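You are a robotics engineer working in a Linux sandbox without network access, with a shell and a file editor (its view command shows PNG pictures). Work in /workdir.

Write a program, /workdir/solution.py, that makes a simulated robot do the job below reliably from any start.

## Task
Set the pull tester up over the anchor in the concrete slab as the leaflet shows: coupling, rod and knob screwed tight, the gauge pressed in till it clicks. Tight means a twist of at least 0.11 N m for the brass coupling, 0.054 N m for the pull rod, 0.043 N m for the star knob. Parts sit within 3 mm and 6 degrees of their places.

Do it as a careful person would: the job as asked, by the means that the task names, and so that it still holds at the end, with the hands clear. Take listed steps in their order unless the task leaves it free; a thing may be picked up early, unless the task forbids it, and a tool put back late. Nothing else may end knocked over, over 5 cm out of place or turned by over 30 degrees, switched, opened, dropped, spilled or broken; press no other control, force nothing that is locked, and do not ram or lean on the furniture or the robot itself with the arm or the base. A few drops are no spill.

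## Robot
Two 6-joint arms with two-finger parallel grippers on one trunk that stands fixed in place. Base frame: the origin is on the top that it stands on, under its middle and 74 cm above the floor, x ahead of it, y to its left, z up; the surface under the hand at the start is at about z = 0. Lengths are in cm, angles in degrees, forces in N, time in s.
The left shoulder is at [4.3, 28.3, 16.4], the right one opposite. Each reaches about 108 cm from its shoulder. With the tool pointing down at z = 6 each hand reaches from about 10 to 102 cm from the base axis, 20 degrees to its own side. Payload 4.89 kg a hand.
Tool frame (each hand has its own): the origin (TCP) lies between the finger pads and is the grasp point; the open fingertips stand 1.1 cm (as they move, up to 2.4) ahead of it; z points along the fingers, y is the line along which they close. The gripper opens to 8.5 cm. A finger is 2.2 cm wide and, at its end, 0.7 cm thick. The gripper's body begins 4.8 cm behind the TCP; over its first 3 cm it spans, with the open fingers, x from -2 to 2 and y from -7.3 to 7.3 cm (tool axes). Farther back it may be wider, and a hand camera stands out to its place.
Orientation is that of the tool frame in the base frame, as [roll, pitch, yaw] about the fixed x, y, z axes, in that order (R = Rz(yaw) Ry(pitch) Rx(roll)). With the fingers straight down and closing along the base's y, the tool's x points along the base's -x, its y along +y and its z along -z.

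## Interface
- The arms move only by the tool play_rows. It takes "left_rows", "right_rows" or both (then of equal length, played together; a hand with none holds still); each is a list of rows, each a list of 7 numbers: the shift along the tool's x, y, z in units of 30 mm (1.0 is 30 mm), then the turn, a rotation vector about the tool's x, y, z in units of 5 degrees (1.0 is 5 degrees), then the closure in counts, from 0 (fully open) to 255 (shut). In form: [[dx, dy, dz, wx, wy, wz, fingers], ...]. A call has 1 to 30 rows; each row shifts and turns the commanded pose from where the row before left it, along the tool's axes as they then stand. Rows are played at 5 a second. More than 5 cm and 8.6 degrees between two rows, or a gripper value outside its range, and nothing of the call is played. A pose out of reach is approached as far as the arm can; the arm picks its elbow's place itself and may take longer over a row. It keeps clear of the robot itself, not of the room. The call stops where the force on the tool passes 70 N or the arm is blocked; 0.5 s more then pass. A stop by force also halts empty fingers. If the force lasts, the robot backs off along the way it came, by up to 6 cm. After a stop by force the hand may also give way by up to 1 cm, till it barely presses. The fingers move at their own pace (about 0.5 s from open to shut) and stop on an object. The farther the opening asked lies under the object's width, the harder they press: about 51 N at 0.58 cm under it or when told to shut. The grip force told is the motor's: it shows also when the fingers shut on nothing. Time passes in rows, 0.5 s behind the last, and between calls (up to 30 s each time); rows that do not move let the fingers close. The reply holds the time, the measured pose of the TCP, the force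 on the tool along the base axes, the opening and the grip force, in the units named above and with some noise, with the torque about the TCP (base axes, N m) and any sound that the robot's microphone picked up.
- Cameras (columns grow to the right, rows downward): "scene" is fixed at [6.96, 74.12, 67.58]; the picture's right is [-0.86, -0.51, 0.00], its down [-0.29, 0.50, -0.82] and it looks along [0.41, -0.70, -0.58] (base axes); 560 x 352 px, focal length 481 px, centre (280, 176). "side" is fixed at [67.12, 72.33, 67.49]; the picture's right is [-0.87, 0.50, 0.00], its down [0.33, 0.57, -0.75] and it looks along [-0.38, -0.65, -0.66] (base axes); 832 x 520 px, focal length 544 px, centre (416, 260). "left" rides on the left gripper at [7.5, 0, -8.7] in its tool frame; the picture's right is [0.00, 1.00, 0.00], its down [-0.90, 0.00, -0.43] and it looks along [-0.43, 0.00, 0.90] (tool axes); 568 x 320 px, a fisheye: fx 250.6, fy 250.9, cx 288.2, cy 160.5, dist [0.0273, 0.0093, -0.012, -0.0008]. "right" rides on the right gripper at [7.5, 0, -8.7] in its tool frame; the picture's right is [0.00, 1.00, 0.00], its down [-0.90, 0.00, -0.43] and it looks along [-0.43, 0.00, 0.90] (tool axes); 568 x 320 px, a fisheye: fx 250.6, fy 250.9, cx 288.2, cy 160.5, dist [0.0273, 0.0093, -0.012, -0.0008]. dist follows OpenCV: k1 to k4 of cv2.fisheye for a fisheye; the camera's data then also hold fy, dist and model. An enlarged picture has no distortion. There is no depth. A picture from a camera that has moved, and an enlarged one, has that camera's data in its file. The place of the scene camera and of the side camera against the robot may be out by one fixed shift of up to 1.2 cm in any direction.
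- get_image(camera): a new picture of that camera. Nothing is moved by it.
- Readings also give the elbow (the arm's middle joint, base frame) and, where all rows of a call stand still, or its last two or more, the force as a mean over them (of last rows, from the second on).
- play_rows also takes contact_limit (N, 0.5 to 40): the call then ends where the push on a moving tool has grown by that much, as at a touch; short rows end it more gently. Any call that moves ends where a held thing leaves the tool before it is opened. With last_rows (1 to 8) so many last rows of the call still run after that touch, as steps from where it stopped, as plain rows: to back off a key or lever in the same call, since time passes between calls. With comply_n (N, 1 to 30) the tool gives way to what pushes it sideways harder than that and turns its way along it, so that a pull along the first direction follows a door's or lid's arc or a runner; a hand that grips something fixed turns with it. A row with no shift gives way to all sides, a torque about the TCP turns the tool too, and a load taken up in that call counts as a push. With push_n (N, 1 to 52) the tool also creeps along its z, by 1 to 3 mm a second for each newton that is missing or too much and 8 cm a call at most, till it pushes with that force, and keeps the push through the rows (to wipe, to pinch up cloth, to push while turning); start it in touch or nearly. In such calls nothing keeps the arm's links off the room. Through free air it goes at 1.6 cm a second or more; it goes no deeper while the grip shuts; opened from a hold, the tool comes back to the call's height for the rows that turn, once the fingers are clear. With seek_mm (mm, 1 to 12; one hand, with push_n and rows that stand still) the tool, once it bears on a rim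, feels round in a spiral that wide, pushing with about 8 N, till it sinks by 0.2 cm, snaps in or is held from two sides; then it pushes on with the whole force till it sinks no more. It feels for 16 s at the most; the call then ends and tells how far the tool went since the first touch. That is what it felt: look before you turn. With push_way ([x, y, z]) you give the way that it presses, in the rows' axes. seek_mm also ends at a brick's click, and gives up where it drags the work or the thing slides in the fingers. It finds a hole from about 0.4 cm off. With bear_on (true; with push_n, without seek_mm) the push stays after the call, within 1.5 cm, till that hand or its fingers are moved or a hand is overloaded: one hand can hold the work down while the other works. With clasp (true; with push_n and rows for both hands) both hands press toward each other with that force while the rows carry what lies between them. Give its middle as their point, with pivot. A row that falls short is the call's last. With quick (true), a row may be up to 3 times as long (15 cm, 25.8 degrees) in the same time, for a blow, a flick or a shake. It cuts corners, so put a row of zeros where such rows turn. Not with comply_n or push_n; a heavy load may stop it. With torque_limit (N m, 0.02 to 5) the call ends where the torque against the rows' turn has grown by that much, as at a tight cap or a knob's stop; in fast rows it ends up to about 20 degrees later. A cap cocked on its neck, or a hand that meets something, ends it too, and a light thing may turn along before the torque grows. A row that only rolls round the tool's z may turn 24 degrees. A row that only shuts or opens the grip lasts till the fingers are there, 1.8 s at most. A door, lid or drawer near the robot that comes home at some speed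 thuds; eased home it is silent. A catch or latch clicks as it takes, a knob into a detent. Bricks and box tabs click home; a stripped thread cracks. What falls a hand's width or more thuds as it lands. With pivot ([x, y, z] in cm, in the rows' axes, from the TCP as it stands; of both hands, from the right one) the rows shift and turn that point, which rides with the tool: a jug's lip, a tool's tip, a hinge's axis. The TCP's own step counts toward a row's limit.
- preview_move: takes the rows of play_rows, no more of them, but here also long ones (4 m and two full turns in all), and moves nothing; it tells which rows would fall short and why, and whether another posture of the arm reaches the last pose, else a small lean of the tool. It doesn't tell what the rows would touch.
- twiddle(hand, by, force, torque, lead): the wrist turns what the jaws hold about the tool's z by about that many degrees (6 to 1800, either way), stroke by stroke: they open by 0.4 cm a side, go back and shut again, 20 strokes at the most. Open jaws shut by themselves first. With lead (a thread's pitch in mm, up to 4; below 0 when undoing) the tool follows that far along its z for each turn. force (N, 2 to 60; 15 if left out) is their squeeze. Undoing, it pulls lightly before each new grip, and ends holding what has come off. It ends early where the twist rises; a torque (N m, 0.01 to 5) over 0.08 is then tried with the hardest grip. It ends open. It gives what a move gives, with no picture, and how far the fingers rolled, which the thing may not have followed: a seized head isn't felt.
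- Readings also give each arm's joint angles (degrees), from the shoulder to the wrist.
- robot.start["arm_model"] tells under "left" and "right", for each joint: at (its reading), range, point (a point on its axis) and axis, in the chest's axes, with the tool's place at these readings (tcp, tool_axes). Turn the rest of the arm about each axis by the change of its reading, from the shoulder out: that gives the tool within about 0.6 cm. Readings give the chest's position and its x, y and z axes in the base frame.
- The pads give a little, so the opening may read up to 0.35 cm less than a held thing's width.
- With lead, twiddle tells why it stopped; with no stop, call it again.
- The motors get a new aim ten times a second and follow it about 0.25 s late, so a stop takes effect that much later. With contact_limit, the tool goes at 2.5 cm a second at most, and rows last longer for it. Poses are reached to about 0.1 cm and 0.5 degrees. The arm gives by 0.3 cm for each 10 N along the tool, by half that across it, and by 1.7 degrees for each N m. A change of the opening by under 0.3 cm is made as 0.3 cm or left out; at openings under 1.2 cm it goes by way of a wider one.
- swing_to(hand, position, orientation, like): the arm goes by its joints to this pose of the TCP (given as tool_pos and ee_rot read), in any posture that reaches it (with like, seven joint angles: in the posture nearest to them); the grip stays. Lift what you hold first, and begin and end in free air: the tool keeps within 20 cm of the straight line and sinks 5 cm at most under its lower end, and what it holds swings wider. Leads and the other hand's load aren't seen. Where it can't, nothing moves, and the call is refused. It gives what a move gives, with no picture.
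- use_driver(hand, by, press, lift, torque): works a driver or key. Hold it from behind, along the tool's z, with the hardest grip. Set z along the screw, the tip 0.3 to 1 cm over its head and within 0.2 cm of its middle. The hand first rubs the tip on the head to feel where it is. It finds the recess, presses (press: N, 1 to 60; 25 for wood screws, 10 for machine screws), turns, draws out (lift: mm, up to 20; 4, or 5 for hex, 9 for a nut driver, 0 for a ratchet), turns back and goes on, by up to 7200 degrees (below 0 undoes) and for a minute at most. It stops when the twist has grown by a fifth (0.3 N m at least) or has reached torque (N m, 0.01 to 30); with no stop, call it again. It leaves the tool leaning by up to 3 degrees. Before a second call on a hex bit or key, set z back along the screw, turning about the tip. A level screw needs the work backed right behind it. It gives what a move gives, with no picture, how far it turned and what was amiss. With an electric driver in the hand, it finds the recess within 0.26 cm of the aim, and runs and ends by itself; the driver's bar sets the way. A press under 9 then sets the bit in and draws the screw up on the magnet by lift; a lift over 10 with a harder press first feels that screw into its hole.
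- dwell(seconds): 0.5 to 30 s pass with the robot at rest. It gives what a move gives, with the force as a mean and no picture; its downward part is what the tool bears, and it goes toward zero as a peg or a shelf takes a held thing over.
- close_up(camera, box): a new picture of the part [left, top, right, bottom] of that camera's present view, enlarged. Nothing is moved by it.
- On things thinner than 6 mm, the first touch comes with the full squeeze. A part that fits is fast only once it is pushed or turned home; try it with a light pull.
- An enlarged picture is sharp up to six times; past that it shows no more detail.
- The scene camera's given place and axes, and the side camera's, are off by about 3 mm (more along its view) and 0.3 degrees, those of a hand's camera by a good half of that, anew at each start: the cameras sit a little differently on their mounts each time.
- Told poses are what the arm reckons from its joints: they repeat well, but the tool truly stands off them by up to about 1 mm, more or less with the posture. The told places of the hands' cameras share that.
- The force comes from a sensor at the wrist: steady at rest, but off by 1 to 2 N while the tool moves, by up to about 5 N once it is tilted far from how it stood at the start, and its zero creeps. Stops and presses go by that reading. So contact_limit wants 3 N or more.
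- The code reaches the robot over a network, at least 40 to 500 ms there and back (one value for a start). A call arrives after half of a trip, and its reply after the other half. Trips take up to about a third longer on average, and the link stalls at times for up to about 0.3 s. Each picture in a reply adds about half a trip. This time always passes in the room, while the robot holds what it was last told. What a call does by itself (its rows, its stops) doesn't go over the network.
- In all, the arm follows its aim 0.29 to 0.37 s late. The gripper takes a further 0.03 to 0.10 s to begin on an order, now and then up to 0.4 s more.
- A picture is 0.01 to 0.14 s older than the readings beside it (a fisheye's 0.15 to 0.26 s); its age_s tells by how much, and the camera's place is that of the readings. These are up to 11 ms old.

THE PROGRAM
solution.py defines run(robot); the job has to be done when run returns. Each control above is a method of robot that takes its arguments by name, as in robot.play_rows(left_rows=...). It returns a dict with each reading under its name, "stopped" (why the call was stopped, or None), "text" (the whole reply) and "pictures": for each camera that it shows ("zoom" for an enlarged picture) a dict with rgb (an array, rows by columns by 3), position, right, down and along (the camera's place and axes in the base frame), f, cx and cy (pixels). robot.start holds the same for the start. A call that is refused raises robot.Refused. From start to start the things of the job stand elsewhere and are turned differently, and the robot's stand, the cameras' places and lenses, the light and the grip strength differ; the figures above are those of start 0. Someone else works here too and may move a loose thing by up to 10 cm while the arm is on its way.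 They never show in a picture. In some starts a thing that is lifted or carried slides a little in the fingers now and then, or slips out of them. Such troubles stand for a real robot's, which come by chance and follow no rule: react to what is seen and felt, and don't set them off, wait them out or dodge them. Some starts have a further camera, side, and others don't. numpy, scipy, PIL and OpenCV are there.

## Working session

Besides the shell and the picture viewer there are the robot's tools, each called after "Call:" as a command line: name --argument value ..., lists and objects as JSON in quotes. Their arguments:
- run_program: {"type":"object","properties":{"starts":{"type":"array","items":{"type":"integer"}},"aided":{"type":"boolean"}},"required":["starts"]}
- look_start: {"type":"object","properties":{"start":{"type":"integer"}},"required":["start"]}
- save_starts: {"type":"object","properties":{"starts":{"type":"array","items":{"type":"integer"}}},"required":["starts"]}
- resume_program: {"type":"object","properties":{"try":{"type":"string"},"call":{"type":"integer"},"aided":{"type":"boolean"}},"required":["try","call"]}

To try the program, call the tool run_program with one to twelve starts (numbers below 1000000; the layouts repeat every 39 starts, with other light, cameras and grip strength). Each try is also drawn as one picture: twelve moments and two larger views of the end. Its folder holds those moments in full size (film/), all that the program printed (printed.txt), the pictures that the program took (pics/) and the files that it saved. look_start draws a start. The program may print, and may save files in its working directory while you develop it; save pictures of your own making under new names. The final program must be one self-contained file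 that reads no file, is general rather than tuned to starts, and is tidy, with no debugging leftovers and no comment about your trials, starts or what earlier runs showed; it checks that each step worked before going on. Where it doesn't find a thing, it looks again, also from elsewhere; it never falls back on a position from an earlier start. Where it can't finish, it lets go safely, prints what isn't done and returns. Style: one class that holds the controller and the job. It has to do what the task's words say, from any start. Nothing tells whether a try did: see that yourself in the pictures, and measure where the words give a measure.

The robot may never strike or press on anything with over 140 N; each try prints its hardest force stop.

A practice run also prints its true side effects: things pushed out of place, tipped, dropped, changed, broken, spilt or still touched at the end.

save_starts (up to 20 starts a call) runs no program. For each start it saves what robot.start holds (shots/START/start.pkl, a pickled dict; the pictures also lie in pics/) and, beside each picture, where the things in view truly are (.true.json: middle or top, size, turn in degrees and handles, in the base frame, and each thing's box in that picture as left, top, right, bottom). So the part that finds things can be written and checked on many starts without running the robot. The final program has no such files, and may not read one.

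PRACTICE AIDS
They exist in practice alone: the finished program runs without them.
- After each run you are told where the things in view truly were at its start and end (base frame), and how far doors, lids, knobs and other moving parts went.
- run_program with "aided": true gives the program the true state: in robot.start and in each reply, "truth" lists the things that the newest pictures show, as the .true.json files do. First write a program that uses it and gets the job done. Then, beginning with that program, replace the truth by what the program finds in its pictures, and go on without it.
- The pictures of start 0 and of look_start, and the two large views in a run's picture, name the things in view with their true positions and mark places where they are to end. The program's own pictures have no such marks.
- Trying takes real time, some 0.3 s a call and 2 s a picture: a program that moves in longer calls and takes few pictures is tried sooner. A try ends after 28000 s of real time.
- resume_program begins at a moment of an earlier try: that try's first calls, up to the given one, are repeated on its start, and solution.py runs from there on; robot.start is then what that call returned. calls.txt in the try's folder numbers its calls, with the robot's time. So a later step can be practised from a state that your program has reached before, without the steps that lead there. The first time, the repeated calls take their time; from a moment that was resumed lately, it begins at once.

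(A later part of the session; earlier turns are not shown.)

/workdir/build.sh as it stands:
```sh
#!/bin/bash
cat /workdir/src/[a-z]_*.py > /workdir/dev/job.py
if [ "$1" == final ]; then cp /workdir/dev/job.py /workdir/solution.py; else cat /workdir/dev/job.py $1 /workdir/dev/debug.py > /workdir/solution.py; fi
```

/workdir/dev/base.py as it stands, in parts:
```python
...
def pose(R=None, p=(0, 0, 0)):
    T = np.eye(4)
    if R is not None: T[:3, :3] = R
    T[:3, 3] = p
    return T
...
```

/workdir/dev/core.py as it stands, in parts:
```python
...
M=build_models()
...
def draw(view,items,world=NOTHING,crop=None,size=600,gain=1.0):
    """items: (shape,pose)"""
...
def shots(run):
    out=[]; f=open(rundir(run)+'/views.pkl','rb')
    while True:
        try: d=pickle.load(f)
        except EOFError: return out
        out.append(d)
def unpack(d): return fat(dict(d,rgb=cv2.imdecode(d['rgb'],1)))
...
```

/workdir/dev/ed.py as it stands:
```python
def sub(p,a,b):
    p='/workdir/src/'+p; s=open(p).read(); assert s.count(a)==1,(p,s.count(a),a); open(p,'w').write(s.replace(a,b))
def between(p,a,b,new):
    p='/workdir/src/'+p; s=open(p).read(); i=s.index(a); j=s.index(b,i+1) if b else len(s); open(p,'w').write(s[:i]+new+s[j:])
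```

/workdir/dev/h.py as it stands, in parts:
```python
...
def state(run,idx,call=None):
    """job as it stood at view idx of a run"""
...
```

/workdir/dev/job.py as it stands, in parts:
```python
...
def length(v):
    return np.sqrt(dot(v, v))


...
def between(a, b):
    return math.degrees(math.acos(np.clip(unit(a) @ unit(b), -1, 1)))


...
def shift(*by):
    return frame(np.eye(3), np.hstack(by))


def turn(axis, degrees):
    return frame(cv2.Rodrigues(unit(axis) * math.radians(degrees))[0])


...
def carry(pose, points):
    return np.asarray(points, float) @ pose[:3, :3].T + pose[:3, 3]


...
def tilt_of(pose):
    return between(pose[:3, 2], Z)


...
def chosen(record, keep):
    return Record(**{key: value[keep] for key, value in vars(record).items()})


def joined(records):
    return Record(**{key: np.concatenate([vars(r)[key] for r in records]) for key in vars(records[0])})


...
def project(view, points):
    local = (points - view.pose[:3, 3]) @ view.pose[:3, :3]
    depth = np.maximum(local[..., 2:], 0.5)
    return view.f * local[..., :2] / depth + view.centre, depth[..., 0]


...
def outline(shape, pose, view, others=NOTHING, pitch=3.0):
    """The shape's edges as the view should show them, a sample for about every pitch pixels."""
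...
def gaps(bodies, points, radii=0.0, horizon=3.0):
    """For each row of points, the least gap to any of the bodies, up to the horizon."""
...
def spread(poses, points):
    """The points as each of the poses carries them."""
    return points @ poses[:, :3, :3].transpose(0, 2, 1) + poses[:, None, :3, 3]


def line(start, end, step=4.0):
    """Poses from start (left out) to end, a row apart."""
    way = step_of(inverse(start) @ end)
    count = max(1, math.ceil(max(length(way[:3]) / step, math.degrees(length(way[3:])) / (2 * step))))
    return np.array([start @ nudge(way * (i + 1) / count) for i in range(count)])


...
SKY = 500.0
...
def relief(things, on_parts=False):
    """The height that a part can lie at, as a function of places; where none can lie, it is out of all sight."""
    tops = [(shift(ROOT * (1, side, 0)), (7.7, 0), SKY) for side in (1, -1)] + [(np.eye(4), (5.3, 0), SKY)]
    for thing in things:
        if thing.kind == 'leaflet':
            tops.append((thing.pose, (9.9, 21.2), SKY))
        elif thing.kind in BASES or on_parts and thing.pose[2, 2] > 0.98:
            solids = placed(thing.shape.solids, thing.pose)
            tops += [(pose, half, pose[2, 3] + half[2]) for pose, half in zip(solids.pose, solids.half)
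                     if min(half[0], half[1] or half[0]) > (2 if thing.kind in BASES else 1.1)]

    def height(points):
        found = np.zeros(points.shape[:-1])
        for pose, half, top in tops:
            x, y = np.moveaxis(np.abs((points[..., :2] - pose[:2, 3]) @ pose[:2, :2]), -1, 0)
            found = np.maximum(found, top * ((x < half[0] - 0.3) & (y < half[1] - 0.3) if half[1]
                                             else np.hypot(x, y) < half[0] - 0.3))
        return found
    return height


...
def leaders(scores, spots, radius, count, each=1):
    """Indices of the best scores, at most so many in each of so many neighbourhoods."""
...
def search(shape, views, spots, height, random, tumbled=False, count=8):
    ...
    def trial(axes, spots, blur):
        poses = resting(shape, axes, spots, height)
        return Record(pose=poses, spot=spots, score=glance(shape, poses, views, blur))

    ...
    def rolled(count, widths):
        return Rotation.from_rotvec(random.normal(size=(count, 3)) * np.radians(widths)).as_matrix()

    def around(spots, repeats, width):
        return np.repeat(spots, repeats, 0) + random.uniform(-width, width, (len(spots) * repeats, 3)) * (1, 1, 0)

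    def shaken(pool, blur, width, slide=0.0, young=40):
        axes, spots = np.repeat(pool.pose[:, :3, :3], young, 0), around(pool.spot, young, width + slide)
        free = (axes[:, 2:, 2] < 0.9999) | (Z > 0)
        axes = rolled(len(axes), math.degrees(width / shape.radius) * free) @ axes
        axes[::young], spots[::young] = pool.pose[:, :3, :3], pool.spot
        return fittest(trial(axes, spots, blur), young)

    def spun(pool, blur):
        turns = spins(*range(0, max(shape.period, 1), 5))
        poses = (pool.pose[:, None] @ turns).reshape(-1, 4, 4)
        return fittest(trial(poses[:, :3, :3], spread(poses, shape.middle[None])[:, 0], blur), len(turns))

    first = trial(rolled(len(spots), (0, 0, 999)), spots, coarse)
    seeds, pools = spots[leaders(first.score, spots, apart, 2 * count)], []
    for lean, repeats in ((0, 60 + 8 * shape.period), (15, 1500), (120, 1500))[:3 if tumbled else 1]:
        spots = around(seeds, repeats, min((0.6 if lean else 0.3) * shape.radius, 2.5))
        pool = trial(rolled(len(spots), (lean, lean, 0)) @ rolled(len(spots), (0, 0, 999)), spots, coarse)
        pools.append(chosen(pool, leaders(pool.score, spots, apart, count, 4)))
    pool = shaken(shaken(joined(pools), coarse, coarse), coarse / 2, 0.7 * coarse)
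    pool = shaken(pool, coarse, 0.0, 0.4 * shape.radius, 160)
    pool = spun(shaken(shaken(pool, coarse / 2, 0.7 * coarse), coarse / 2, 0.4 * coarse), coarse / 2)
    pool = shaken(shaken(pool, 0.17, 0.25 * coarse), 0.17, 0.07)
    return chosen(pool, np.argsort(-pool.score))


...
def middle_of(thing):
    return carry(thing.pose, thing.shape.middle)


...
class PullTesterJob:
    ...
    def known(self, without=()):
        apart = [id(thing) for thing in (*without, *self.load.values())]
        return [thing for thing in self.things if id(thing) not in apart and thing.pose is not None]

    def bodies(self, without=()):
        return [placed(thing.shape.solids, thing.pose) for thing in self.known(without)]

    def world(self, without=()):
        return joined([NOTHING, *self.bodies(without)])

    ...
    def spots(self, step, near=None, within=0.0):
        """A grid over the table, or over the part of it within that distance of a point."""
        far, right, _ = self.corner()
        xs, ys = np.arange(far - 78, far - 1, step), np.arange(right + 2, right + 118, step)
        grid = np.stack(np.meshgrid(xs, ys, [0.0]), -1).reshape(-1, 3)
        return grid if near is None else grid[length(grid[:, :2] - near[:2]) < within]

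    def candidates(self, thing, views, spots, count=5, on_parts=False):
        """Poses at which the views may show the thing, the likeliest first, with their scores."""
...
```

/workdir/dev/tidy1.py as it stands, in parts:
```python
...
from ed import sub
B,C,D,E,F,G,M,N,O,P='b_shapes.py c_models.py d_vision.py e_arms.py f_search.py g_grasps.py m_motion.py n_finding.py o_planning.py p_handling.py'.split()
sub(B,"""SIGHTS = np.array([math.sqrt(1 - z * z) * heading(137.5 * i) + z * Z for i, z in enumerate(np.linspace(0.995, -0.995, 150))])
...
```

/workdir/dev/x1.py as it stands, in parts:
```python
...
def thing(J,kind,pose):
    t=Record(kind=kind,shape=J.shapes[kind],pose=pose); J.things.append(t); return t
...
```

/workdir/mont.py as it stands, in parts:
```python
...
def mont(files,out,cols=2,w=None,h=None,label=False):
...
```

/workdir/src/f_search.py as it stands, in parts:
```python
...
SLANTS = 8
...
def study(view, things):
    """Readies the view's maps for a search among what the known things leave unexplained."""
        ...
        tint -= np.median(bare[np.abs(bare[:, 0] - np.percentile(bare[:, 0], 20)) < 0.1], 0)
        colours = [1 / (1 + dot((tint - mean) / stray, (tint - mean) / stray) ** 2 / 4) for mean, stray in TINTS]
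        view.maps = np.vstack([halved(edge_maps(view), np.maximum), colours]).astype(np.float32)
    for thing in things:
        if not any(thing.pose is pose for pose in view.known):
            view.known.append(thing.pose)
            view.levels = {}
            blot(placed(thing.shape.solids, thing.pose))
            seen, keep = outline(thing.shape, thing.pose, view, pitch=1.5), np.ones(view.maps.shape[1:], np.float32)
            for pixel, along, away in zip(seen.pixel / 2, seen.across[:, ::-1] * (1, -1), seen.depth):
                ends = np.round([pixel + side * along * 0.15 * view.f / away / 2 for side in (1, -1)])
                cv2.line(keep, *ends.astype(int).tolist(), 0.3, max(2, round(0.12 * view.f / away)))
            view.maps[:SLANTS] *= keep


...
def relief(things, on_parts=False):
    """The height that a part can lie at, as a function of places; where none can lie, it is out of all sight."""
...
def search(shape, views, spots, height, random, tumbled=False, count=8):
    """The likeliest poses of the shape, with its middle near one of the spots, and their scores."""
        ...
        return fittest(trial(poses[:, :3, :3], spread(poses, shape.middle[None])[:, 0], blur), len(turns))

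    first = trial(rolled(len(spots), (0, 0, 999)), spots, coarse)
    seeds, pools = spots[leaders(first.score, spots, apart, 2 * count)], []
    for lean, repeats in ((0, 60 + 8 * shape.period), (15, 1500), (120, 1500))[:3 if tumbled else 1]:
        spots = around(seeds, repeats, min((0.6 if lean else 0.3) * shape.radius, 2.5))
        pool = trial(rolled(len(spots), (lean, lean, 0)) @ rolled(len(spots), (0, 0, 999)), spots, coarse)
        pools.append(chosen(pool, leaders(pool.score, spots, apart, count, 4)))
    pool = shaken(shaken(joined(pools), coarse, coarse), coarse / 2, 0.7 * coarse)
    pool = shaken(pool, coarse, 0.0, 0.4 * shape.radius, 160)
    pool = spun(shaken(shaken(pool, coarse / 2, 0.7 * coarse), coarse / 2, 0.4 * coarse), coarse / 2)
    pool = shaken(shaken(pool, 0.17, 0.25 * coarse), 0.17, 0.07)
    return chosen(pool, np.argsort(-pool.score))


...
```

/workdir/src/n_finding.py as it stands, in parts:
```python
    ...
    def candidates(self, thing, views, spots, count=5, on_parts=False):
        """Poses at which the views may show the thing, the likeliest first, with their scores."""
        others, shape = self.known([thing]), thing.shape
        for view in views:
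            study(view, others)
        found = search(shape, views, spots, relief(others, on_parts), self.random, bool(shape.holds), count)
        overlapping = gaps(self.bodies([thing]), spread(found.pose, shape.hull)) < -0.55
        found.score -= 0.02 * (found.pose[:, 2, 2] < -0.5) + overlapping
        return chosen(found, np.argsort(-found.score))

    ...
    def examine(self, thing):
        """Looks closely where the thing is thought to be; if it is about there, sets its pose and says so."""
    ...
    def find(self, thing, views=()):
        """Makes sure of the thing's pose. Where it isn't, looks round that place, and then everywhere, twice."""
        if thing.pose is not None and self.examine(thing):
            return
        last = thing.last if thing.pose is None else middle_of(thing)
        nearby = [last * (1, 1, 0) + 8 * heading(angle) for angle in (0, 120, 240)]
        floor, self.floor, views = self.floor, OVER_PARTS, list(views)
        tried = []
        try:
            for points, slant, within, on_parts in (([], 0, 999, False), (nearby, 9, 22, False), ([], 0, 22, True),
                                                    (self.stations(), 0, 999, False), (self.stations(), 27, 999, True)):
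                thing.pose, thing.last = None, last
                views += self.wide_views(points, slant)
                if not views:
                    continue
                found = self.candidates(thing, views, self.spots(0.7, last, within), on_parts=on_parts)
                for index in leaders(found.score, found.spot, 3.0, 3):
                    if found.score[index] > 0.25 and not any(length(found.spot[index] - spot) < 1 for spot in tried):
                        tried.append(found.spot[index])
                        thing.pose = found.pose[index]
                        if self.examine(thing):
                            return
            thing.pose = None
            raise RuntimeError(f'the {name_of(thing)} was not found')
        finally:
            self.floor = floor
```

```bash
cd /workdir && cp dev/job.py dev/job_old.py && python - <<'E'
import sys; sys.path.insert(0,'dev')
from ed import *
sub('f_search.py',"tops.append((thing.pose, (9.9, 21.2), SKY))","tops.append((thing.pose, (8.8, 20.6), SKY))")
between('f_search.py',"    first = trial(rolled(len(spots), (0, 0, 999)), spots, coarse)\n","    pool = shaken(shaken(joined(pools)",
'''    def seeds_of(lean, repeats):
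        many = around(spots, repeats, 0.3)
        axes = rolled(len(many), (0, 0, 999)) @ turn(Y, lean)[:3, :3] @ rolled(len(many), (0, 0, 999))
        return many[leaders(trial(axes, many, coarse).score, many, apart, 2 * count)]

    standing, pools = seeds_of(0, 1), []
    stances = [(standing, 0, 0, 60 + 8 * shape.period)]
    if tumbled:
        stances += [(standing, 0, 15, 1500), (standing, 0, 120, 1500), (seeds_of(shape.side, 4), shape.side, 8, 1000)]
    for seeds, lean, stray, repeats in stances:
        many = around(seeds, repeats, min((0.6 if stray else 0.3) * shape.radius, 2.5))
        axes = rolled(len(many), (0, 0, 999)) @ turn(Y, lean)[:3, :3] @ rolled(len(many), (0, 0, 999))
        pool = trial(rolled(len(many), (stray, stray, 0)) @ axes, many, coarse)
        pools.append(chosen(pool, leaders(pool.score, many, apart, count, 4)))
''')
E
./build.sh; ls -d runs/*/views.pkl | sed 's/runs.//; s/.views.pkl//' | tr '\n' ' '; grep -n "side\b\|\.side\|rolls" src/[g-p]*.py
```

```text
015_start11 015_start4 015_start8 016_start11 017_start3 018_start0 018_start1 018_start2 018_start4 019_start3 020_start3 021_start0 021_start1 021_start10 021_start11 021_start14 021_start5 021_start7 021_start8 022_start10 022_start11 022_start13 022_start14 022_start15 022_start3 022_start6 022_start8 023_start12 023_start16 023_start17 023_start18 023_start19 023_start41 023_start43 023_start47 023_start54 023_start9 026_start39 026_start40 026_start42 026_start45 026_start51 026_start56 026_start57 026_start58 027_start39 027_start40 027_start44 027_start45 027_start51 027_start56 028_start78 028_start79 028_start80 028_start81 028_start82 028_start83 028_start84 028_start85 028_start86 028_start87 028_start88 028_start89 029_start44 030_start44 031_start79 031_start84 031_start90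 031_start91 031_start92 031_start93 031_start94 031_start95 032_start42 032_start46 035_start23 035_start25 035_start29 038_start29 038_start50 038_start55 038_start59 038_start62 038_start63 038_start64 038_start65 038_start68 038_start81 src/g_grasps.py:5:LEANS = (0, 180, *(side * lean for lean in (10, 20, 32, 45, 58, 72, 90, 110, 130, 155) for side in (1, -1)))
src/g_grasps.py:24:            for lean, level, depth, aside in itertools.product(LEANS, levels, DEPTHS, (0, 0.5, -0.5)):
src/g_grasps.py:25:                pose = shift(0, 0, level) @ turn(Y, lean) @ shift(aside, 0, tip - depth) @ DOWN
src/g_grasps.py:30:                            + 1.6 * abs(aside) + 0.2 * abs(depth - min(span / 2 + 0.25, 1.2))
src/g_grasps.py:32:                    add(turns @ pose, width=width, lean=max(abs(lean), 55 * off_centre), straight=not (lean or aside),
src/g_grasps.py:34:        for side, depth in itertools.product((90, -90), DEPTHS[2:6] if 3 < shape.height < 7 else ()):
src/g_grasps.py:35:            pose = shift(0, 0, shape.height / 2) @ turn(X, side) @ shift(0, 0, fingertip(shape.height) - depth) @ DOWN
src/m_motion.py:194:        shifts = [rise * Z + aside * self.random.normal(size=3)
src/m_motion.py:195:                  for aside in (0, 3, 5, 7) for rise in (5, 10, 16, 22, 29)]
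src/o_planning.py:104:        """What speaks against taking the thing anew, from the side of its top, where it lies at each of the poses."""
src/o_planning.py:107:        for hand, side in itertools.product(HANDS, (1, -1)):
src/o_planning.py:109:            tools[:, :3] = np.stack([side * np.cross(back, across), side * across, -back,
src/o_planning.py:132:        rolls = thing.shape.rolls if 45 < tilt < 135 else SPINS[:None if tilt else 1]
src/o_planning.py:133:        poses = (poses[:, None] @ rolls).reshape(-1, 4, 4)
src/o_planning.py:135:        return place_of(poses, costs=np.repeat(costs, len(rolls)), above=0.1)
src/o_planning.py:153:        return (plan or self.plan(thing, self.free_place(thing, thing.shape.side), 155)
src/p_handling.py:276:        for tilt in (thing.shape.side,) if thing.kind == 'rod' else (0, thing.shape.side, 180):
```

```bash
cd /workdir && python - <<'E'
import sys; sys.path.insert(0,'dev')
from ed import *
between('f_search.py',"    def seeds_of(lean, repeats):\n","    pool = shaken(shaken(joined(pools)",
'''    def scattered(spots, lean, stray=0):
        axes = rolled(len(spots), (0, 0, 999)) @ turn(Y, lean)[:3, :3] @ rolled(len(spots), (0, 0, 999))
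        return trial(rolled(len(spots), (stray, stray, 0)) @ axes, spots, coarse)

    def best_of(pool, count, each=1):
        return chosen(pool, leaders(pool.score, pool.spot, apart, count, each))

    standing = best_of(scattered(spots, 0), 2 * count).spot
    pools = [scattered(around(standing, 60 + 8 * shape.period, min(0.3 * shape.radius, 2.5)), 0)]
    if tumbled:
        lying, width = best_of(scattered(around(spots, 4, 0.3), shape.side), 2 * count).spot, min(0.6 * shape.radius, 2.5)
        pools += [scattered(around(standing, 1500, width), 0, stray) for stray in (15, 120)]
        pools += [scattered(around(lying, 1000, width), shape.side, 8)]
''')
sub('f_search.py',"    pool = shaken(shaken(joined(pools), coarse, coarse), coarse / 2, 0.7 * coarse)\n",
"    pool = joined([best_of(pool, count, 4) for pool in pools])\n    pool = shaken(shaken(pool, coarse, coarse), coarse / 2, 0.7 * coarse)\n")
E
./build.sh; python dev/lint.py -v | head; cat > dev/bench_search.py <<'E'
from h import *
import job_old, job
runs=sys.argv[1:]
for run in runs:
    S=shots(run)
    idx=next((i for i,d in enumerate(S) if i>15 and 'calibrate' not in d['tag'] and 'survey' not in d['tag'] and all(P is not None for _,P in d['things']) and 'find' not in d['tag'].split()[:1]),None)
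    if idx is None: idx=27
    J=state(run,idx)
    if run.endswith('start59'): J.things[-1].pose=shift(39.2,23.3,0.9)@turn(Z,25)@turn(Y,90)@shift(-M['leg'].middle)
    n=sum(1 for d in S[:15] if 'wide' in d['tag'])
    out=[]
    for thing in J.things[4:]:
        if thing.kind in('rod','washer'): continue
        true=middle_of(thing); res=[]
        views=[unpack(S[i]) for i in range(n)]
        for mod in (job_old,job):
            job.search_now=mod
            others=J.known([thing])
            for v in views: study(v,others)
            t=time.time()
            found=mod.search(thing.shape,views,J.spots(0.7),mod.relief(others),J.random,True,5)
            found.score-=0.02*(found.pose[:,2,2]<-0.5)+(gaps(J.bodies([thing]),spread(found.pose,thing.shape.hull))<-0.55)
            L=leaders(found.score,found.spot,3.0,6); d=length(found.spot[L,:2]-true[:2]); r=np.nonzero(d<1.5)[0]
            res.append((int(r[0]) if len(r) else -1, round(float(found.score[L][r[0]] if len(r) else found.score.max()),2), round(time.time()-t,1)))
        if res[0][0] or res[1][0] or tilt_of(thing.pose)>30: out.append(f'{thing.kind} t{tilt_of(thing.pose):.0f} {res}')
    print(run,idx,'; '.join(out),flush=True)
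E
(timeout 560 python dev/bench_search.py 038_start59 038_start29 038_start50 038_start55 038_start62 038_start63 035_start23 035_start25 > /tmp/b1.txt 2>&1 &  timeout 560 python dev/bench_search.py 038_start64 038_start65 038_start68 038_start81 031_start90 031_start91 031_start92 031_start93 > /tmp/b2.txt 2>&1; wait); cat /tmp/b1.txt /tmp/b2.txt
```

```text
unused method __init__
unused import os
unused const _ST
unused method __init__
unused method __getattr__
attr never read told
2145 lines; long: 11
980 122         lying, width = best_of(scattered(around(spots, 4, 0.3), shape.side), 2 * count).spot, min(0.6 * shape.radius, 2.5)
2077 151     if isinstance(x, np.ndarray) and x.shape == (4, 4): return f'<{x[0,3]:.2f} {x[1,3]:.2f} {x[2,3]:.2f} t{tilt_of(x):.0f} y{bearing_of(x[:3,0]):.0f}>'
2083 142         if hasattr(x, 'grasp'): return f'{x.hand[0]} cost{x.cost:.1f} lean{x.lean} g{_show(x.grasp)} sp{x.spare} st{x.stand} lift{_v(x.lift)}'
038_start59 27 gauge t91 [(0, 0.43, 3.4), (0, 0.44, 6.1)]; leg t90 [(-1, 0.29, 2.6), (0, 0.51, 5.5)]
038_start29 27 
038_start50 35 gauge t180 [(0, 0.4, 3.1), (0, 0.39, 6.3)]
038_start55 27 gauge t46 [(0, 0.53, 2.9), (0, 0.53, 5.9)]
038_start62 29 gauge t179 [(0, 0.49, 3.0), (0, 0.49, 6.4)]; coupling t96 [(0, 0.51, 2.6), (0, 0.52, 5.4)]
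038_start64 33 leg t0 [(0, 0.33, 2.8), (3, 0.33, 5.5)]; leg t0 [(0, 0.33, 2.5), (2, 0.33, 5.1)]; leg t0 [(0, 0.33, 2.6), (1, 0.33, 5.1)]
038_start65 31 
038_start68 29 
038_start81 27 
031_start90 33 
```

```bash
cd /workdir && cat > dev/t64.py <<'E'
from h import *
run=sys.argv[1]; S=shots(run); J=state(run,int(sys.argv[2])); thing=J.things[int(sys.argv[3])]
views=[unpack(S[i]) for i in range(15)]
print('true',middle_of(thing))
found=J.candidates(thing,views,J.spots(0.7))
L=leaders(found.score,found.spot,3.0,8); ims=[]
for k in L:
    T=found.pose[k]; P=carry(T,thing.shape.middle); print(P,tilt_of(T).round(),found.score[k].round(2))
    v=max(views,key=lambda v:-length(project(v,P)[0]-v.centre))
    ims.append(draw(v,[(thing.shape,T)],J.world([thing]),crop=(P,7),size=280))
mont(ims,'/workdir/v/a.png',4,280,280)
E
python dev/t64.py 038_start64 33 -1
```

```text
true [37.533 46.566  3.232]Traceback (most recent call last):
  File "/workdir/dev/t64.py", line 8, in <module>
    T=found.pose[k]; P=carry(T,thing.shape.middle); print(P,tilt_of(T).round(),found.score[k].round(2))
                                                            ^^^^^^^^^^^^^^^^
AttributeError: 'float' object has no attribute 'round'
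```

View /workdir/v/a.png

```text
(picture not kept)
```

```bash
cd /workdir && sed -i 's/tilt_of(T).round()/round(tilt_of(T))/' dev/t64.py && python dev/t64.py 038_start64 33 -1; head -24 runs/038_start64/log.txt | cut -c1-150
```

```text
true [37.533 46.566  3.232]
[27.008 -1.     1.014] 93 0.34
[26.954 21.512  0.894] 90 0.34
[37.384 46.346  3.181] 0 0.33
[47.882 16.93   1.274] 83 0.31
[17.735 24.693  3.175] 0 0.26
[19.52  -7.129  3.088] 30 0.23
[ 10.874 -19.772   3.175] 0 0.23
[11.984 -1.752  2.615] 141 -0.7
survey  t0 #0
 candidates slab  <26.81 10.31 0.00 t0 y-1>0.42  
 candidates rod_holder  <35.23 -14.26 0.00 t0 y7>0.55  
 candidates leg_holder  <32.46 33.24 0.00 t0 y-7>0.48  
 candidates leaflet  <56.98 34.88 -0.00 t0 y-0>0.49  
 calibrate_camera left v15+6  [0.00 0.00 -0.02][0.21 0.03 0.41]<27.01 10.54 0.00 t0 y0> 
 calibrate_camera right v21+6  [0.01 0.01 0.01][0.22 0.09 -0.03]<27.01 10.54 0.00 t0 y0> 
 candidates bridge  <29.58 36.66 1.53 t1 y-114>0.46  
 candidates cell  <11.95 -23.73 0.08 t2 y102>0.49  
 candidates knob  <49.67 -23.43 0.00 t0 y-61>0.47  
 candidates gauge  <12.36 -1.18 0.00 t0 y139>0.57  
 candidates coupling  <22.49 -30.26 0.00 t0 y24>0.49  
 candidates bearing  <19.49 -7.29 0.23 t8 y108>0.57  
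 candidates leg  <18.04 24.82 0.00 t0 y27>0.39  
 candidates leg  <41.56 13.84 0.00 t0 y-73>0.35  
 candidates leg  <37.51 46.61 0.00 t0 y-63>0.34  
 examine leg v27+2 True <18.04 24.86 -0.01 t0 y53> m0.73 
 examine leg v29+2 True <41.55 13.80 -0.06 t0 y-61> m0.70 
 examine leg v31+2 True <37.53 46.57 0.06 t0 y-63> m0.69 
install coupling t185 #73
 examine coupling v33+2 True <22.45 -30.28 -0.00 t0 y72> m0.73 
 plan coupling @<27.01 10.54 6.80 t0 y0> 50  l cost1.7 lean0 g<0.00 0.00 3.15 t180 y45> sp1.3 st6.5 lift[0.00 0.00 10.00]  
 pick coupling t199 #77
  confirm coupling v35+1 <22.45 -30.24 -0.00 t0 y72>  
```

View /workdir/v/a.png

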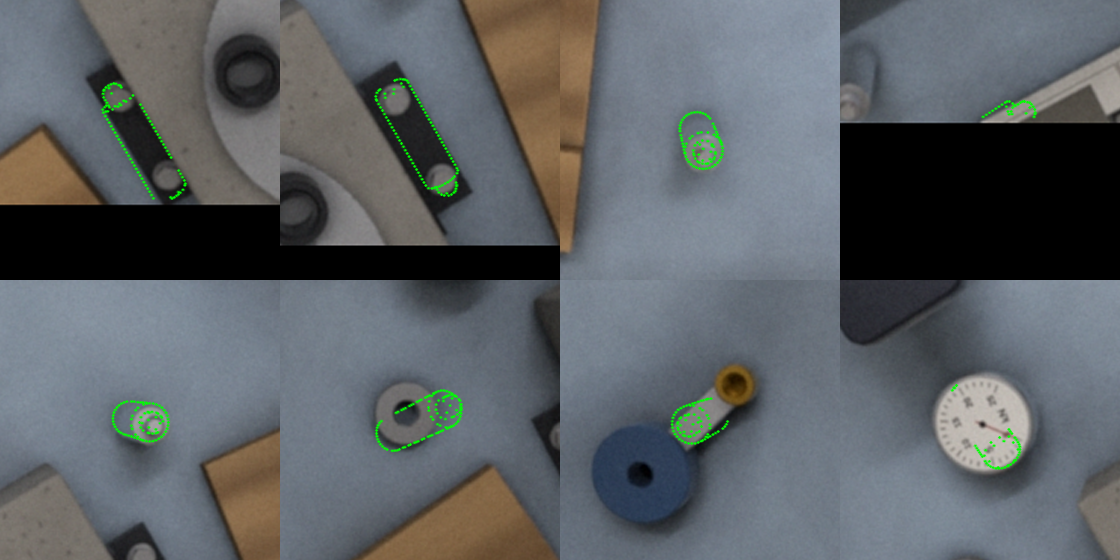

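```bash
cd /workdir && grep -n "def gaps" -A12 src/*.py | head -30; python - <<'E'
import sys; sys.path.insert(0,'dev')
from ed import *
sub('f_search.py',"""        lying, width = best_of(scattered(around(spots, 4, 0.3), shape.side), 2 * count).spot, min(0.6 * shape.radius, 2.5)
""","""        lying = best_of(scattered(around(spots, 4, 0.3), shape.side), 2 * count).spot
        width = min(0.6 * shape.radius, 2.5)
""")
between('f_search.py',"            seen, keep = outline(thing.shape, thing.pose, view, pitch=1.5)","            view.maps[:SLANTS] *= keep",
'''            pitch, stroke = (1.5, 0.15) if thing.shape.holds else (0.15, 0.3)
            seen, keep = outline(thing.shape, thing.pose, view, pitch=pitch), np.ones(view.maps.shape[1:], np.float32)
            for pixel, along, away in zip(seen.pixel / 2, seen.across[:, ::-1] * (1, -1), seen.depth):
                ends = np.round([pixel + side * along * stroke * view.f / away / 2 for side in (1, -1)])
                cv2.line(keep, *ends.astype(int).tolist(), 0.3, max(2, round(0.12 * view.f / away)))
''')
between('n_finding.py',"        overlapping = gaps(","        return chosen(found, np.argsort",
'''        overlap = -gaps(self.bodies([thing]), spread(found.pose, shape.hull))
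        found.score -= 0.03 * (found.pose[:, 2, 2] < 0.9) + 0.3 * (overlap - 0.25).clip(0) + (overlap > 0.55)
''')
between('n_finding.py',"                for index in leaders(found.score, found.spot, 3.0, 3):","            thing.pose = None\n            raise",
'''                found.score -= 0.08 * sum(length(found.spot - spot) < 2 for spot in tried)
                for index in leaders(found.score, found.spot, 3.0, 3):
                    if found.score[index] > 0.22:
                        tried.append(found.spot[index])
                        thing.pose = found.pose[index]
                        if self.examine(thing):
                            return
''')
s=open('dev/bench_search.py').read()
s=s[:s.index("        views=[unpack")]+'''        views=[unpack(S[i]) for i in range(n)]
        t=time.time(); found=J.candidates(thing,views,J.spots(0.7))
        L=leaders(found.score,found.spot,3.0,6); d=length(found.spot[L,:2]-true[:2]); r=np.nonzero(d<1.5)[0]
        sc=found.score[L]; mine=sc[r[0]] if len(r) else 0; false=max([x for x,e in zip(sc,d) if e>=1.5],default=0)
        if mine-false<0.1 or tilt_of(thing.pose)>30: out.append(f'{thing.kind} t{tilt_of(thing.pose):.0f} {mine:.2f}/{false:.2f}')
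    print(run,idx,'; '.join(out),flush=True)
'''
open('dev/bench_search.py','w').write(s)
E
./build.sh
export OMP_NUM_THREADS=1 OPENBLAS_NUM_THREADS=1
(timeout 570 python dev/bench_search.py 038_start59 038_start29 038_start50 038_start55 038_start62 038_start63 035_start23 035_start25 > /tmp/b1.txt 2>&1 &  timeout 570 python dev/bench_search.py 038_start64 038_start65 038_start68 038_start81 031_start90 031_start91 031_start92 031_start93 > /tmp/b2.txt 2>&1; wait); cat /tmp/b1.txt /tmp/b2.txt
```

```text
src/e_arms.py:123:def gaps(bodies, points, radii=0.0, horizon=3.0):
src/e_arms.py-124-    """For each row of points, the least gap to any of the bodies, up to the horizon."""
src/e_arms.py-125-    flat, radii = points.reshape(-1, 3), np.broadcast_to(radii, points.shape[:-1]).ravel()
src/e_arms.py-126-    least, pad = np.full(len(flat), horizon), horizon + radii.max()
src/e_arms.py-127-    for solids in bodies:
src/e_arms.py-128-        boxes = np.where(solids.half > 0, solids.half, solids.half[:, :1])
src/e_arms.py-129-        extent = (np.abs(solids.pose[:, :3, :3]) @ boxes[..., None])[..., 0]
src/e_arms.py-130-        low, high = (solids.pose[:, :3, 3] - extent).min(0) - pad, (solids.pose[:, :3, 3] + extent).max(0) + pad
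src/e_arms.py-131-        near = np.nonzero((flat[:, 2] < high[2]) & (flat[:, 0] > low[0]) & (flat[:, 0] < high[0])
src/e_arms.py-132-                          & (flat[:, 1] > low[1]) & (flat[:, 1] < high[1]))[0]
src/e_arms.py-133-        least[near] = np.minimum(least[near], distance(solids, flat[near]) - radii[near])
src/e_arms.py-134-    return least.reshape(len(points), -1).min(1)
src/e_arms.py-135-
038_start59 27 gauge t91 0.40/0.23; leg t0 0.41/0.32; leg t90 0.47/0.27
038_start29 27 
038_start50 35 gauge t180 0.38/0.23; leg t0 0.36/0.26; leg t0 0.36/0.27; leg t0 0.37/0.31
038_start55 27 gauge t46 0.49/0.21
038_start62 29 gauge t179 0.49/0.22; coupling t96 0.49/0.24
038_start63 29 leg t0 0.39/0.32
035_start23 29 gauge t178 0.40/0.24; coupling t100 0.41/0.26; leg t0 0.33/0.27
035_start25 33 leg t0 0.29/0.21
038_start64 33 leg t0 0.33/0.25; leg t0 0.33/0.31; leg t0 0.34/0.26
038_start65 31 leg t0 0.37/0.28; leg t0 0.29/0.28
038_start68 29 leg t0 0.39/0.33
038_start81 27 
031_start90 33 
031_start91 31 knob t53 0.45/0.16
031_start92 33 coupling t93 0.41/0.14; leg t0 0.35/0.25
031_start93 31 leg t0 0.32/0.25
```

```bash
cd /workdir && ./build.sh
```

```text
(no output)
```

Call:
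run_program --starts '[59,98,101,103,104,106]'

```text
start 59: the program ran to its end; ended at 1475 s after 463 calls; force stops 0; side effects: none; picture: runs/039_start59/film.png
truly, at the start (base frame, cm): tester leg middle [43.2, 17.9, 3.2], turned 36.0 degrees; tester leg middle [39.2, 23.3, 0.9], turned -67.0 degrees; tester leg middle [12.1, 16.5, 3.2], turned -154.0 degrees; tester bridge middle [28.4, 50.1, 1.7], turned 12.0 degrees; load cell middle [18.1, -15.5, 1.4], turned -95.0 degrees; thrust bearing middle [52.1, -4.1, 0.6], turned 157.0 degrees; hardened washer middle [33.9, -25.8, 2.5], turned -97.0 degrees; brass coupling middle [16.6, 9.5, 1.7], turned -15.0 degrees; pull rod middle [42.5, -12.6, 7.1], turned -97.0 degrees; star knob middle [23.5, -27.9, 3.0], turned -55.0 degrees; force gauge middle [47.1, -23.7, 2.5], turned -98.0 degrees; pull tester leaflet middle [52.3, 42.6, 13.3], turned -91.0 degrees; gauge holder middle [33.9, -19.2, 1.4], turned -97.0 degrees; leg and bridge holder middle [24.2, 37.8, 1.5], turned -101.0 degrees
truly, at the end (base frame, cm): tester leg middle [37.4, 10.5, 10.2], turned 0.0 degrees; tester leg middle [29.3, 15.2, 10.2], turned 96.0 degrees; tester leg middle [29.3, 5.8, 10.2], turned -172.0 degrees; tester bridge middle [33.4, 10.5, 13.5], turned -90.0 degrees; load cell middle [32.1, 7.9, 16.0], turned -89.0 degrees; thrust bearing middle [32.0, 10.5, 18.0], turned 166.0 degrees; hardened washer middle [32.0, 10.5, 18.7], turned -69.0 degrees; brass coupling middle [32.0, 10.5, 8.5], turned 158.0 degrees; pull rod middle [32.0, 10.5, 14.5], turned 101.0 degrees; star knob middle [32.0, 10.5, 20.4], turned 134.0 degrees; force gauge middle [32.2, 3.9, 17.8], turned 58.0 degrees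; gauge holder middle [33.9, -19.2, 1.4], turned -97.0 degrees
The pull tester is set up.

start 98: the program ran to its end; ended at 1492 s after 482 calls; force stops 0; side effects: none; picture: runs/039_start98/film.png
truly, at the start (base frame, cm): tester leg middle [43.2, 17.9, 3.2], turned 36.0 degrees; tester leg middle [39.2, 23.3, 0.9], turned -67.0 degrees; tester leg middle [12.1, 16.5, 3.2], turned -154.0 degrees; tester bridge middle [28.4, 50.1, 1.7], turned 12.0 degrees; load cell middle [18.1, -15.5, 1.4], turned -95.0 degrees; thrust bearing middle [52.1, -4.0, 0.6], turned 158.0 degrees; hardened washer middle [33.9, -25.8, 2.5], turned -97.0 degrees; brass coupling middle [16.6, 9.5, 1.7], turned -15.0 degrees; pull rod middle [42.5, -12.6, 7.1], turned -97.0 degrees; star knob middle [23.5, -27.9, 3.0], turned -55.0 degrees; force gauge middle [47.1, -23.6, 2.5], turned -98.0 degrees; gauge holder middle [33.9, -19.2, 1.4], turned -97.0 degrees; pull tester leaflet middle [52.2, 42.6, 13.3], turned -91.0 degrees
truly, at the end (base frame, cm): tester leg middle [29.3, 15.2, 10.2], turned 6.0 degrees; tester leg middle [37.4, 10.5, 10.2], turned -160.0 degrees; tester leg middle [29.3, 5.9, 10.2], turned 180.0 degrees; tester bridge middle [33.4, 10.5, 13.5], turned -90.0 degrees; load cell middle [32.0, 8.0, 16.0], turned -89.0 degrees; thrust bearing middle [32.0, 10.5, 18.0], turned 164.0 degrees; hardened washer middle [32.0, 10.5, 18.7], turned -47.0 degrees; brass coupling middle [32.0, 10.5, 8.5], turned -154.0 degrees; pull rod middle [32.0, 10.5, 14.5], turned 97.0 degrees; star knob middle [32.0, 10.5, 20.4], turned 132.0 degrees; force gauge middle [32.1, 3.9, 17.7], turned 6.0 degrees; leg and bridge holder middle [24.1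, 37.8, 1.5], turned -101.0 degrees; pull tester leaflet middle [52.2, 42.6, 13.3], turned -91.0 degrees; gauge holder middle [33.9, -19.2, 1.4], turned -97.0 degrees
Trying again: the fingers missed the coupling.
The pull tester is set up.

start 101: the program ran to its end; ended at 1621 s after 542 calls; force stops 0; side effects: none; picture: runs/039_start101/film.png
truly, at the start (base frame, cm): tester leg middle [46.7, 18.9, 3.2], turned -75.0 degrees; tester leg middle [46.2, 12.2, 3.2], turned 151.0 degrees; tester leg middle [31.3, 47.4, 3.2], turned 24.0 degrees; tester bridge middle [31.8, 30.2, 2.5], turned -17.0 degrees; load cell middle [9.5, -23.9, 2.0], turned 126.0 degrees; thrust bearing middle [51.1, 5.6, 0.6], turned 41.0 degrees; hardened washer middle [23.4, -25.6, 2.5], turned -92.0 degrees; brass coupling middle [25.3, -4.0, 1.4], turned -177.0 degrees; pull rod middle [30.9, -11.6, 7.1], turned -92.0 degrees; star knob middle [21.1, -32.7, 1.6], turned 155.0 degrees; force gauge middle [40.4, -25.3, 2.0], turned 33.0 degrees; pull tester leaflet middle [61.6, 32.6, 13.3], turned -91.0 degrees; leg and bridge holder middle [33.8, 32.9, 1.5], turned -92.0 degrees
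truly, at the end (base frame, cm): tester leg middle [37.4, 10.5, 10.2], turned -93.0 degrees; tester leg middle [29.3, 15.2, 10.2], turned 144.0 degrees; tester leg middle [29.3, 5.8, 10.2], turned -86.0 degrees; tester bridge middle [31.4, 11.7, 13.5], turned 30.0 degrees; load cell middle [32.0, 8.0, 16.0], turned -89.0 degrees; thrust bearing middle [32.0, 10.5, 18.0], turned 42.0 degrees; hardened washer middle [32.0, 10.5, 18.7], turned -59.0 degrees; brass coupling middle [32.0, 10.5, 8.5], turned -156.0 degrees; pull rod middle [32.0, 10.5, 14.5], turned 118.0 degrees; star knob middle [32.0, 10.5, 20.4], turned 73.0 degrees; force gauge middle [32.1, 3.9, 17.8], turned -88.0 degrees; leg and bridge holder middle [33.8, 32.9, 1.5], turned -92.0 degrees; gauge holder middle [22.8, -19.0, 1.4], turned -92.0 degrees; pull tester leaflet middle [61.6, 32.6, 13.3], turned -91.0 degrees
Trying again: the coupling did not come up.
Trying again: the bridge slipped out of the fingers.
Trying again: the knob did not come up.
The pull tester is set up.

start 103: the program ran to its end; ended at 1402 s after 488 calls; force stops 0; side effects: none; picture: runs/039_start103/film.png
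truly, at the start (base frame, cm): tester leg middle [41.5, 13.7, 3.2], turned 132.0 degrees; tester leg middle [37.5, 46.6, 3.2], turned 61.0 degrees; tester leg middle [18.0, 24.8, 3.2], turned -151.0 degrees; tester bridge middle [30.9, 36.8, 2.5], turned -85.0 degrees; load cell middle [11.2, -21.2, 1.4], turned 103.0 degrees; thrust bearing middle [19.3, -7.3, 0.6], turned -47.0 degrees; hardened washer middle [36.8, -20.5, 2.5], turned -84.0 degrees; brass coupling middle [22.4, -30.3, 1.7], turned -149.0 degrees; pull rod middle [42.2, -5.6, 7.1], turned -84.0 degrees; star knob middle [49.6, -23.5, 1.6], turned -122.0 degrees; force gauge middle [12.3, -1.2, 2.0], turned 172.0 degrees; pull tester leaflet middle [56.9, 34.9, 13.3], turned -90.0 degrees; leg and bridge holder middle [32.6, 33.4, 1.5], turned -97.0 degrees; gauge holder middle [35.3, -14.1, 1.4], turned -84.0 degrees
truly, at the end (base frame, cm): tester leg middle [24.3, 15.2, 10.2], turned 120.0 degrees; tester leg middle [24.3, 5.8, 10.2], turned -42.0 degrees; tester leg middle [32.4, 10.5, 10.2], turned -172.0 degrees; tester bridge middle [28.3, 10.5, 13.5], turned -90.0 degrees; load cell middle [27.0, 7.9, 16.0], turned -90.0 degrees; thrust bearing middle [27.0, 10.5, 18.0], turned -29.0 degrees; hardened washer middle [27.0, 10.4, 18.7], turned -32.0 degrees; brass coupling middle [27.0, 10.5, 8.5], turned -84.0 degrees; pull rod middle [27.0, 10.5, 14.5], turned 109.0 degrees; star knob middle [27.0, 10.5, 20.4], turned 103.0 degrees; force gauge middle [26.9, 3.8, 17.7], turned -145.0 degrees; gauge holder middle [35.3, -14.1, 1.4], turned -84.0 degrees; leg and bridge holder middle [32.6, 33.4, 1.5], turned -97.0 degrees; pull tester leaflet middle [56.9, 34.9, 13.3], turned -90.0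 degrees
Trying again: the coupling did not come up.
The pull tester is set up.

start 104: the program ran to its end; ended at 1238 s after 402 calls; force stops 0; side effects: none; picture: runs/039_start104/film.png
truly, at the start (base frame, cm): tester leg middle [26.3, 49.0, 3.2], turned -79.0 degrees; tester leg middle [50.0, 4.7, 3.2], turned -133.0 degrees; tester leg middle [45.8, 29.5, 3.2], turned -78.0 degrees; tester bridge middle [42.1, 47.5, 1.1], turned -176.0 degrees; load cell middle [25.1, -13.3, 2.8], turned -87.0 degrees; thrust bearing middle [47.0, -0.3, 0.6], turned -24.0 degrees; hardened washer middle [33.3, -24.4, 2.5], turned -87.0 degrees; brass coupling middle [49.6, -11.1, 1.7], turned -163.0 degrees; pull rod middle [39.5, -9.8, 7.1], turned -87.0 degrees; star knob middle [22.9, -24.6, 3.0], turned 50.0 degrees; force gauge middle [16.2, -5.4, 2.0], turned -128.0 degrees; pull tester leaflet middle [60.8, 37.6, 13.3], turned -92.0 degrees; leg and bridge holder middle [32.5, 34.5, 1.5], turned -90.0 degrees; gauge holder middle [32.1, -17.8, 1.4], turned -87.0 degrees
truly, at the end (base frame, cm): tester leg middle [29.3, 15.2, 10.2], turned -153.0 degrees; tester leg middle [29.3, 5.8, 10.2], turned 180.0 degrees; tester leg middle [37.4, 10.5, 10.2], turned -106.0 degrees; tester bridge middle [31.3, 9.3, 13.5], turned 150.0 degrees; load cell middle [32.0, 8.0, 16.0], turned -88.0 degrees; thrust bearing middle [32.0, 10.6, 18.0], turned -18.0 degrees; hardened washer middle [32.0, 10.5, 18.7], turned -55.0 degrees; brass coupling middle [32.0, 10.5, 8.5], turned 38.0 degrees; pull rod middle [32.0, 10.5, 14.5], turned 109.0 degrees; star knob middle [32.0, 10.5, 20.4], turned -108.0 degrees; force gauge middle [32.1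, 4.0, 17.8], turned -120.0 degrees; gauge holder middle [32.1, -17.8, 1.4], turned -87.0 degrees; leg and bridge holder middle [32.5, 34.5, 1.5], turned -90.0 degrees
The pull tester is set up.

start 106: the program ran to its end; ended at 1304 s after 432 calls; force stops 0; side effects: none; picture: runs/039_start106/film.png
truly, at the start (base frame, cm): tester leg middle [47.9, 6.1, 3.2], turned -116.0 degrees; tester leg middle [32.7, 45.0, 3.2], turned -25.0 degrees; tester leg middle [23.7, -7.9, 3.2], turned 19.0 degrees; tester bridge middle [24.1, 20.6, 2.4], turned 5.0 degrees; load cell middle [12.4, -23.5, 1.4], turned -117.0 degrees; thrust bearing middle [47.2, -34.3, 0.6], turned 111.0 degrees; hardened washer middle [28.3, -27.6, 2.5], turned -90.0 degrees; brass coupling middle [21.5, -13.6, 3.1], turned -112.0 degrees; pull rod middle [35.3, -13.4, 7.1], turned -90.0 degrees; star knob middle [13.9, -1.2, 1.6], turned -25.0 degrees; force gauge middle [21.9, -39.4, 2.0], turned 74.0 degrees; pull tester leaflet middle [56.3, 30.9, 13.3], turned -91.0 degrees; gauge holder middle [27.5, -21.0, 1.4], turned -90.0 degrees
truly, at the end (base frame, cm): tester leg middle [24.3, 10.2, 10.2], turned -165.0 degrees; tester leg middle [24.3, 0.8, 10.2], turned -130.0 degrees; tester leg middle [32.4, 5.5, 10.2], turned 50.0 degrees; tester bridge middle [26.4, 6.7, 13.5], turned 30.0 degrees; load cell middle [27.0, 3.0, 16.0], turned -89.0 degrees; thrust bearing middle [27.0, 5.6, 18.0], turned 159.0 degrees; hardened washer middle [27.1, 5.6, 18.7], turned -41.0 degrees; brass coupling middle [27.0, 5.5, 8.5], turned 87.0 degrees; pull rod middle [27.0, 5.5, 14.5], turned 103.0 degrees; star knob middle [27.0, 5.5, 20.4], turned 180.0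 degrees; force gauge middle [27.1, -1.0, 17.8], turned -169.0 degrees; gauge holder middle [27.5, -21.0, 1.4], turned -90.0 degrees; leg and bridge holder middle [27.5, 29.5, 1.5], turned -90.0 degrees
The pull tester is set up.
```

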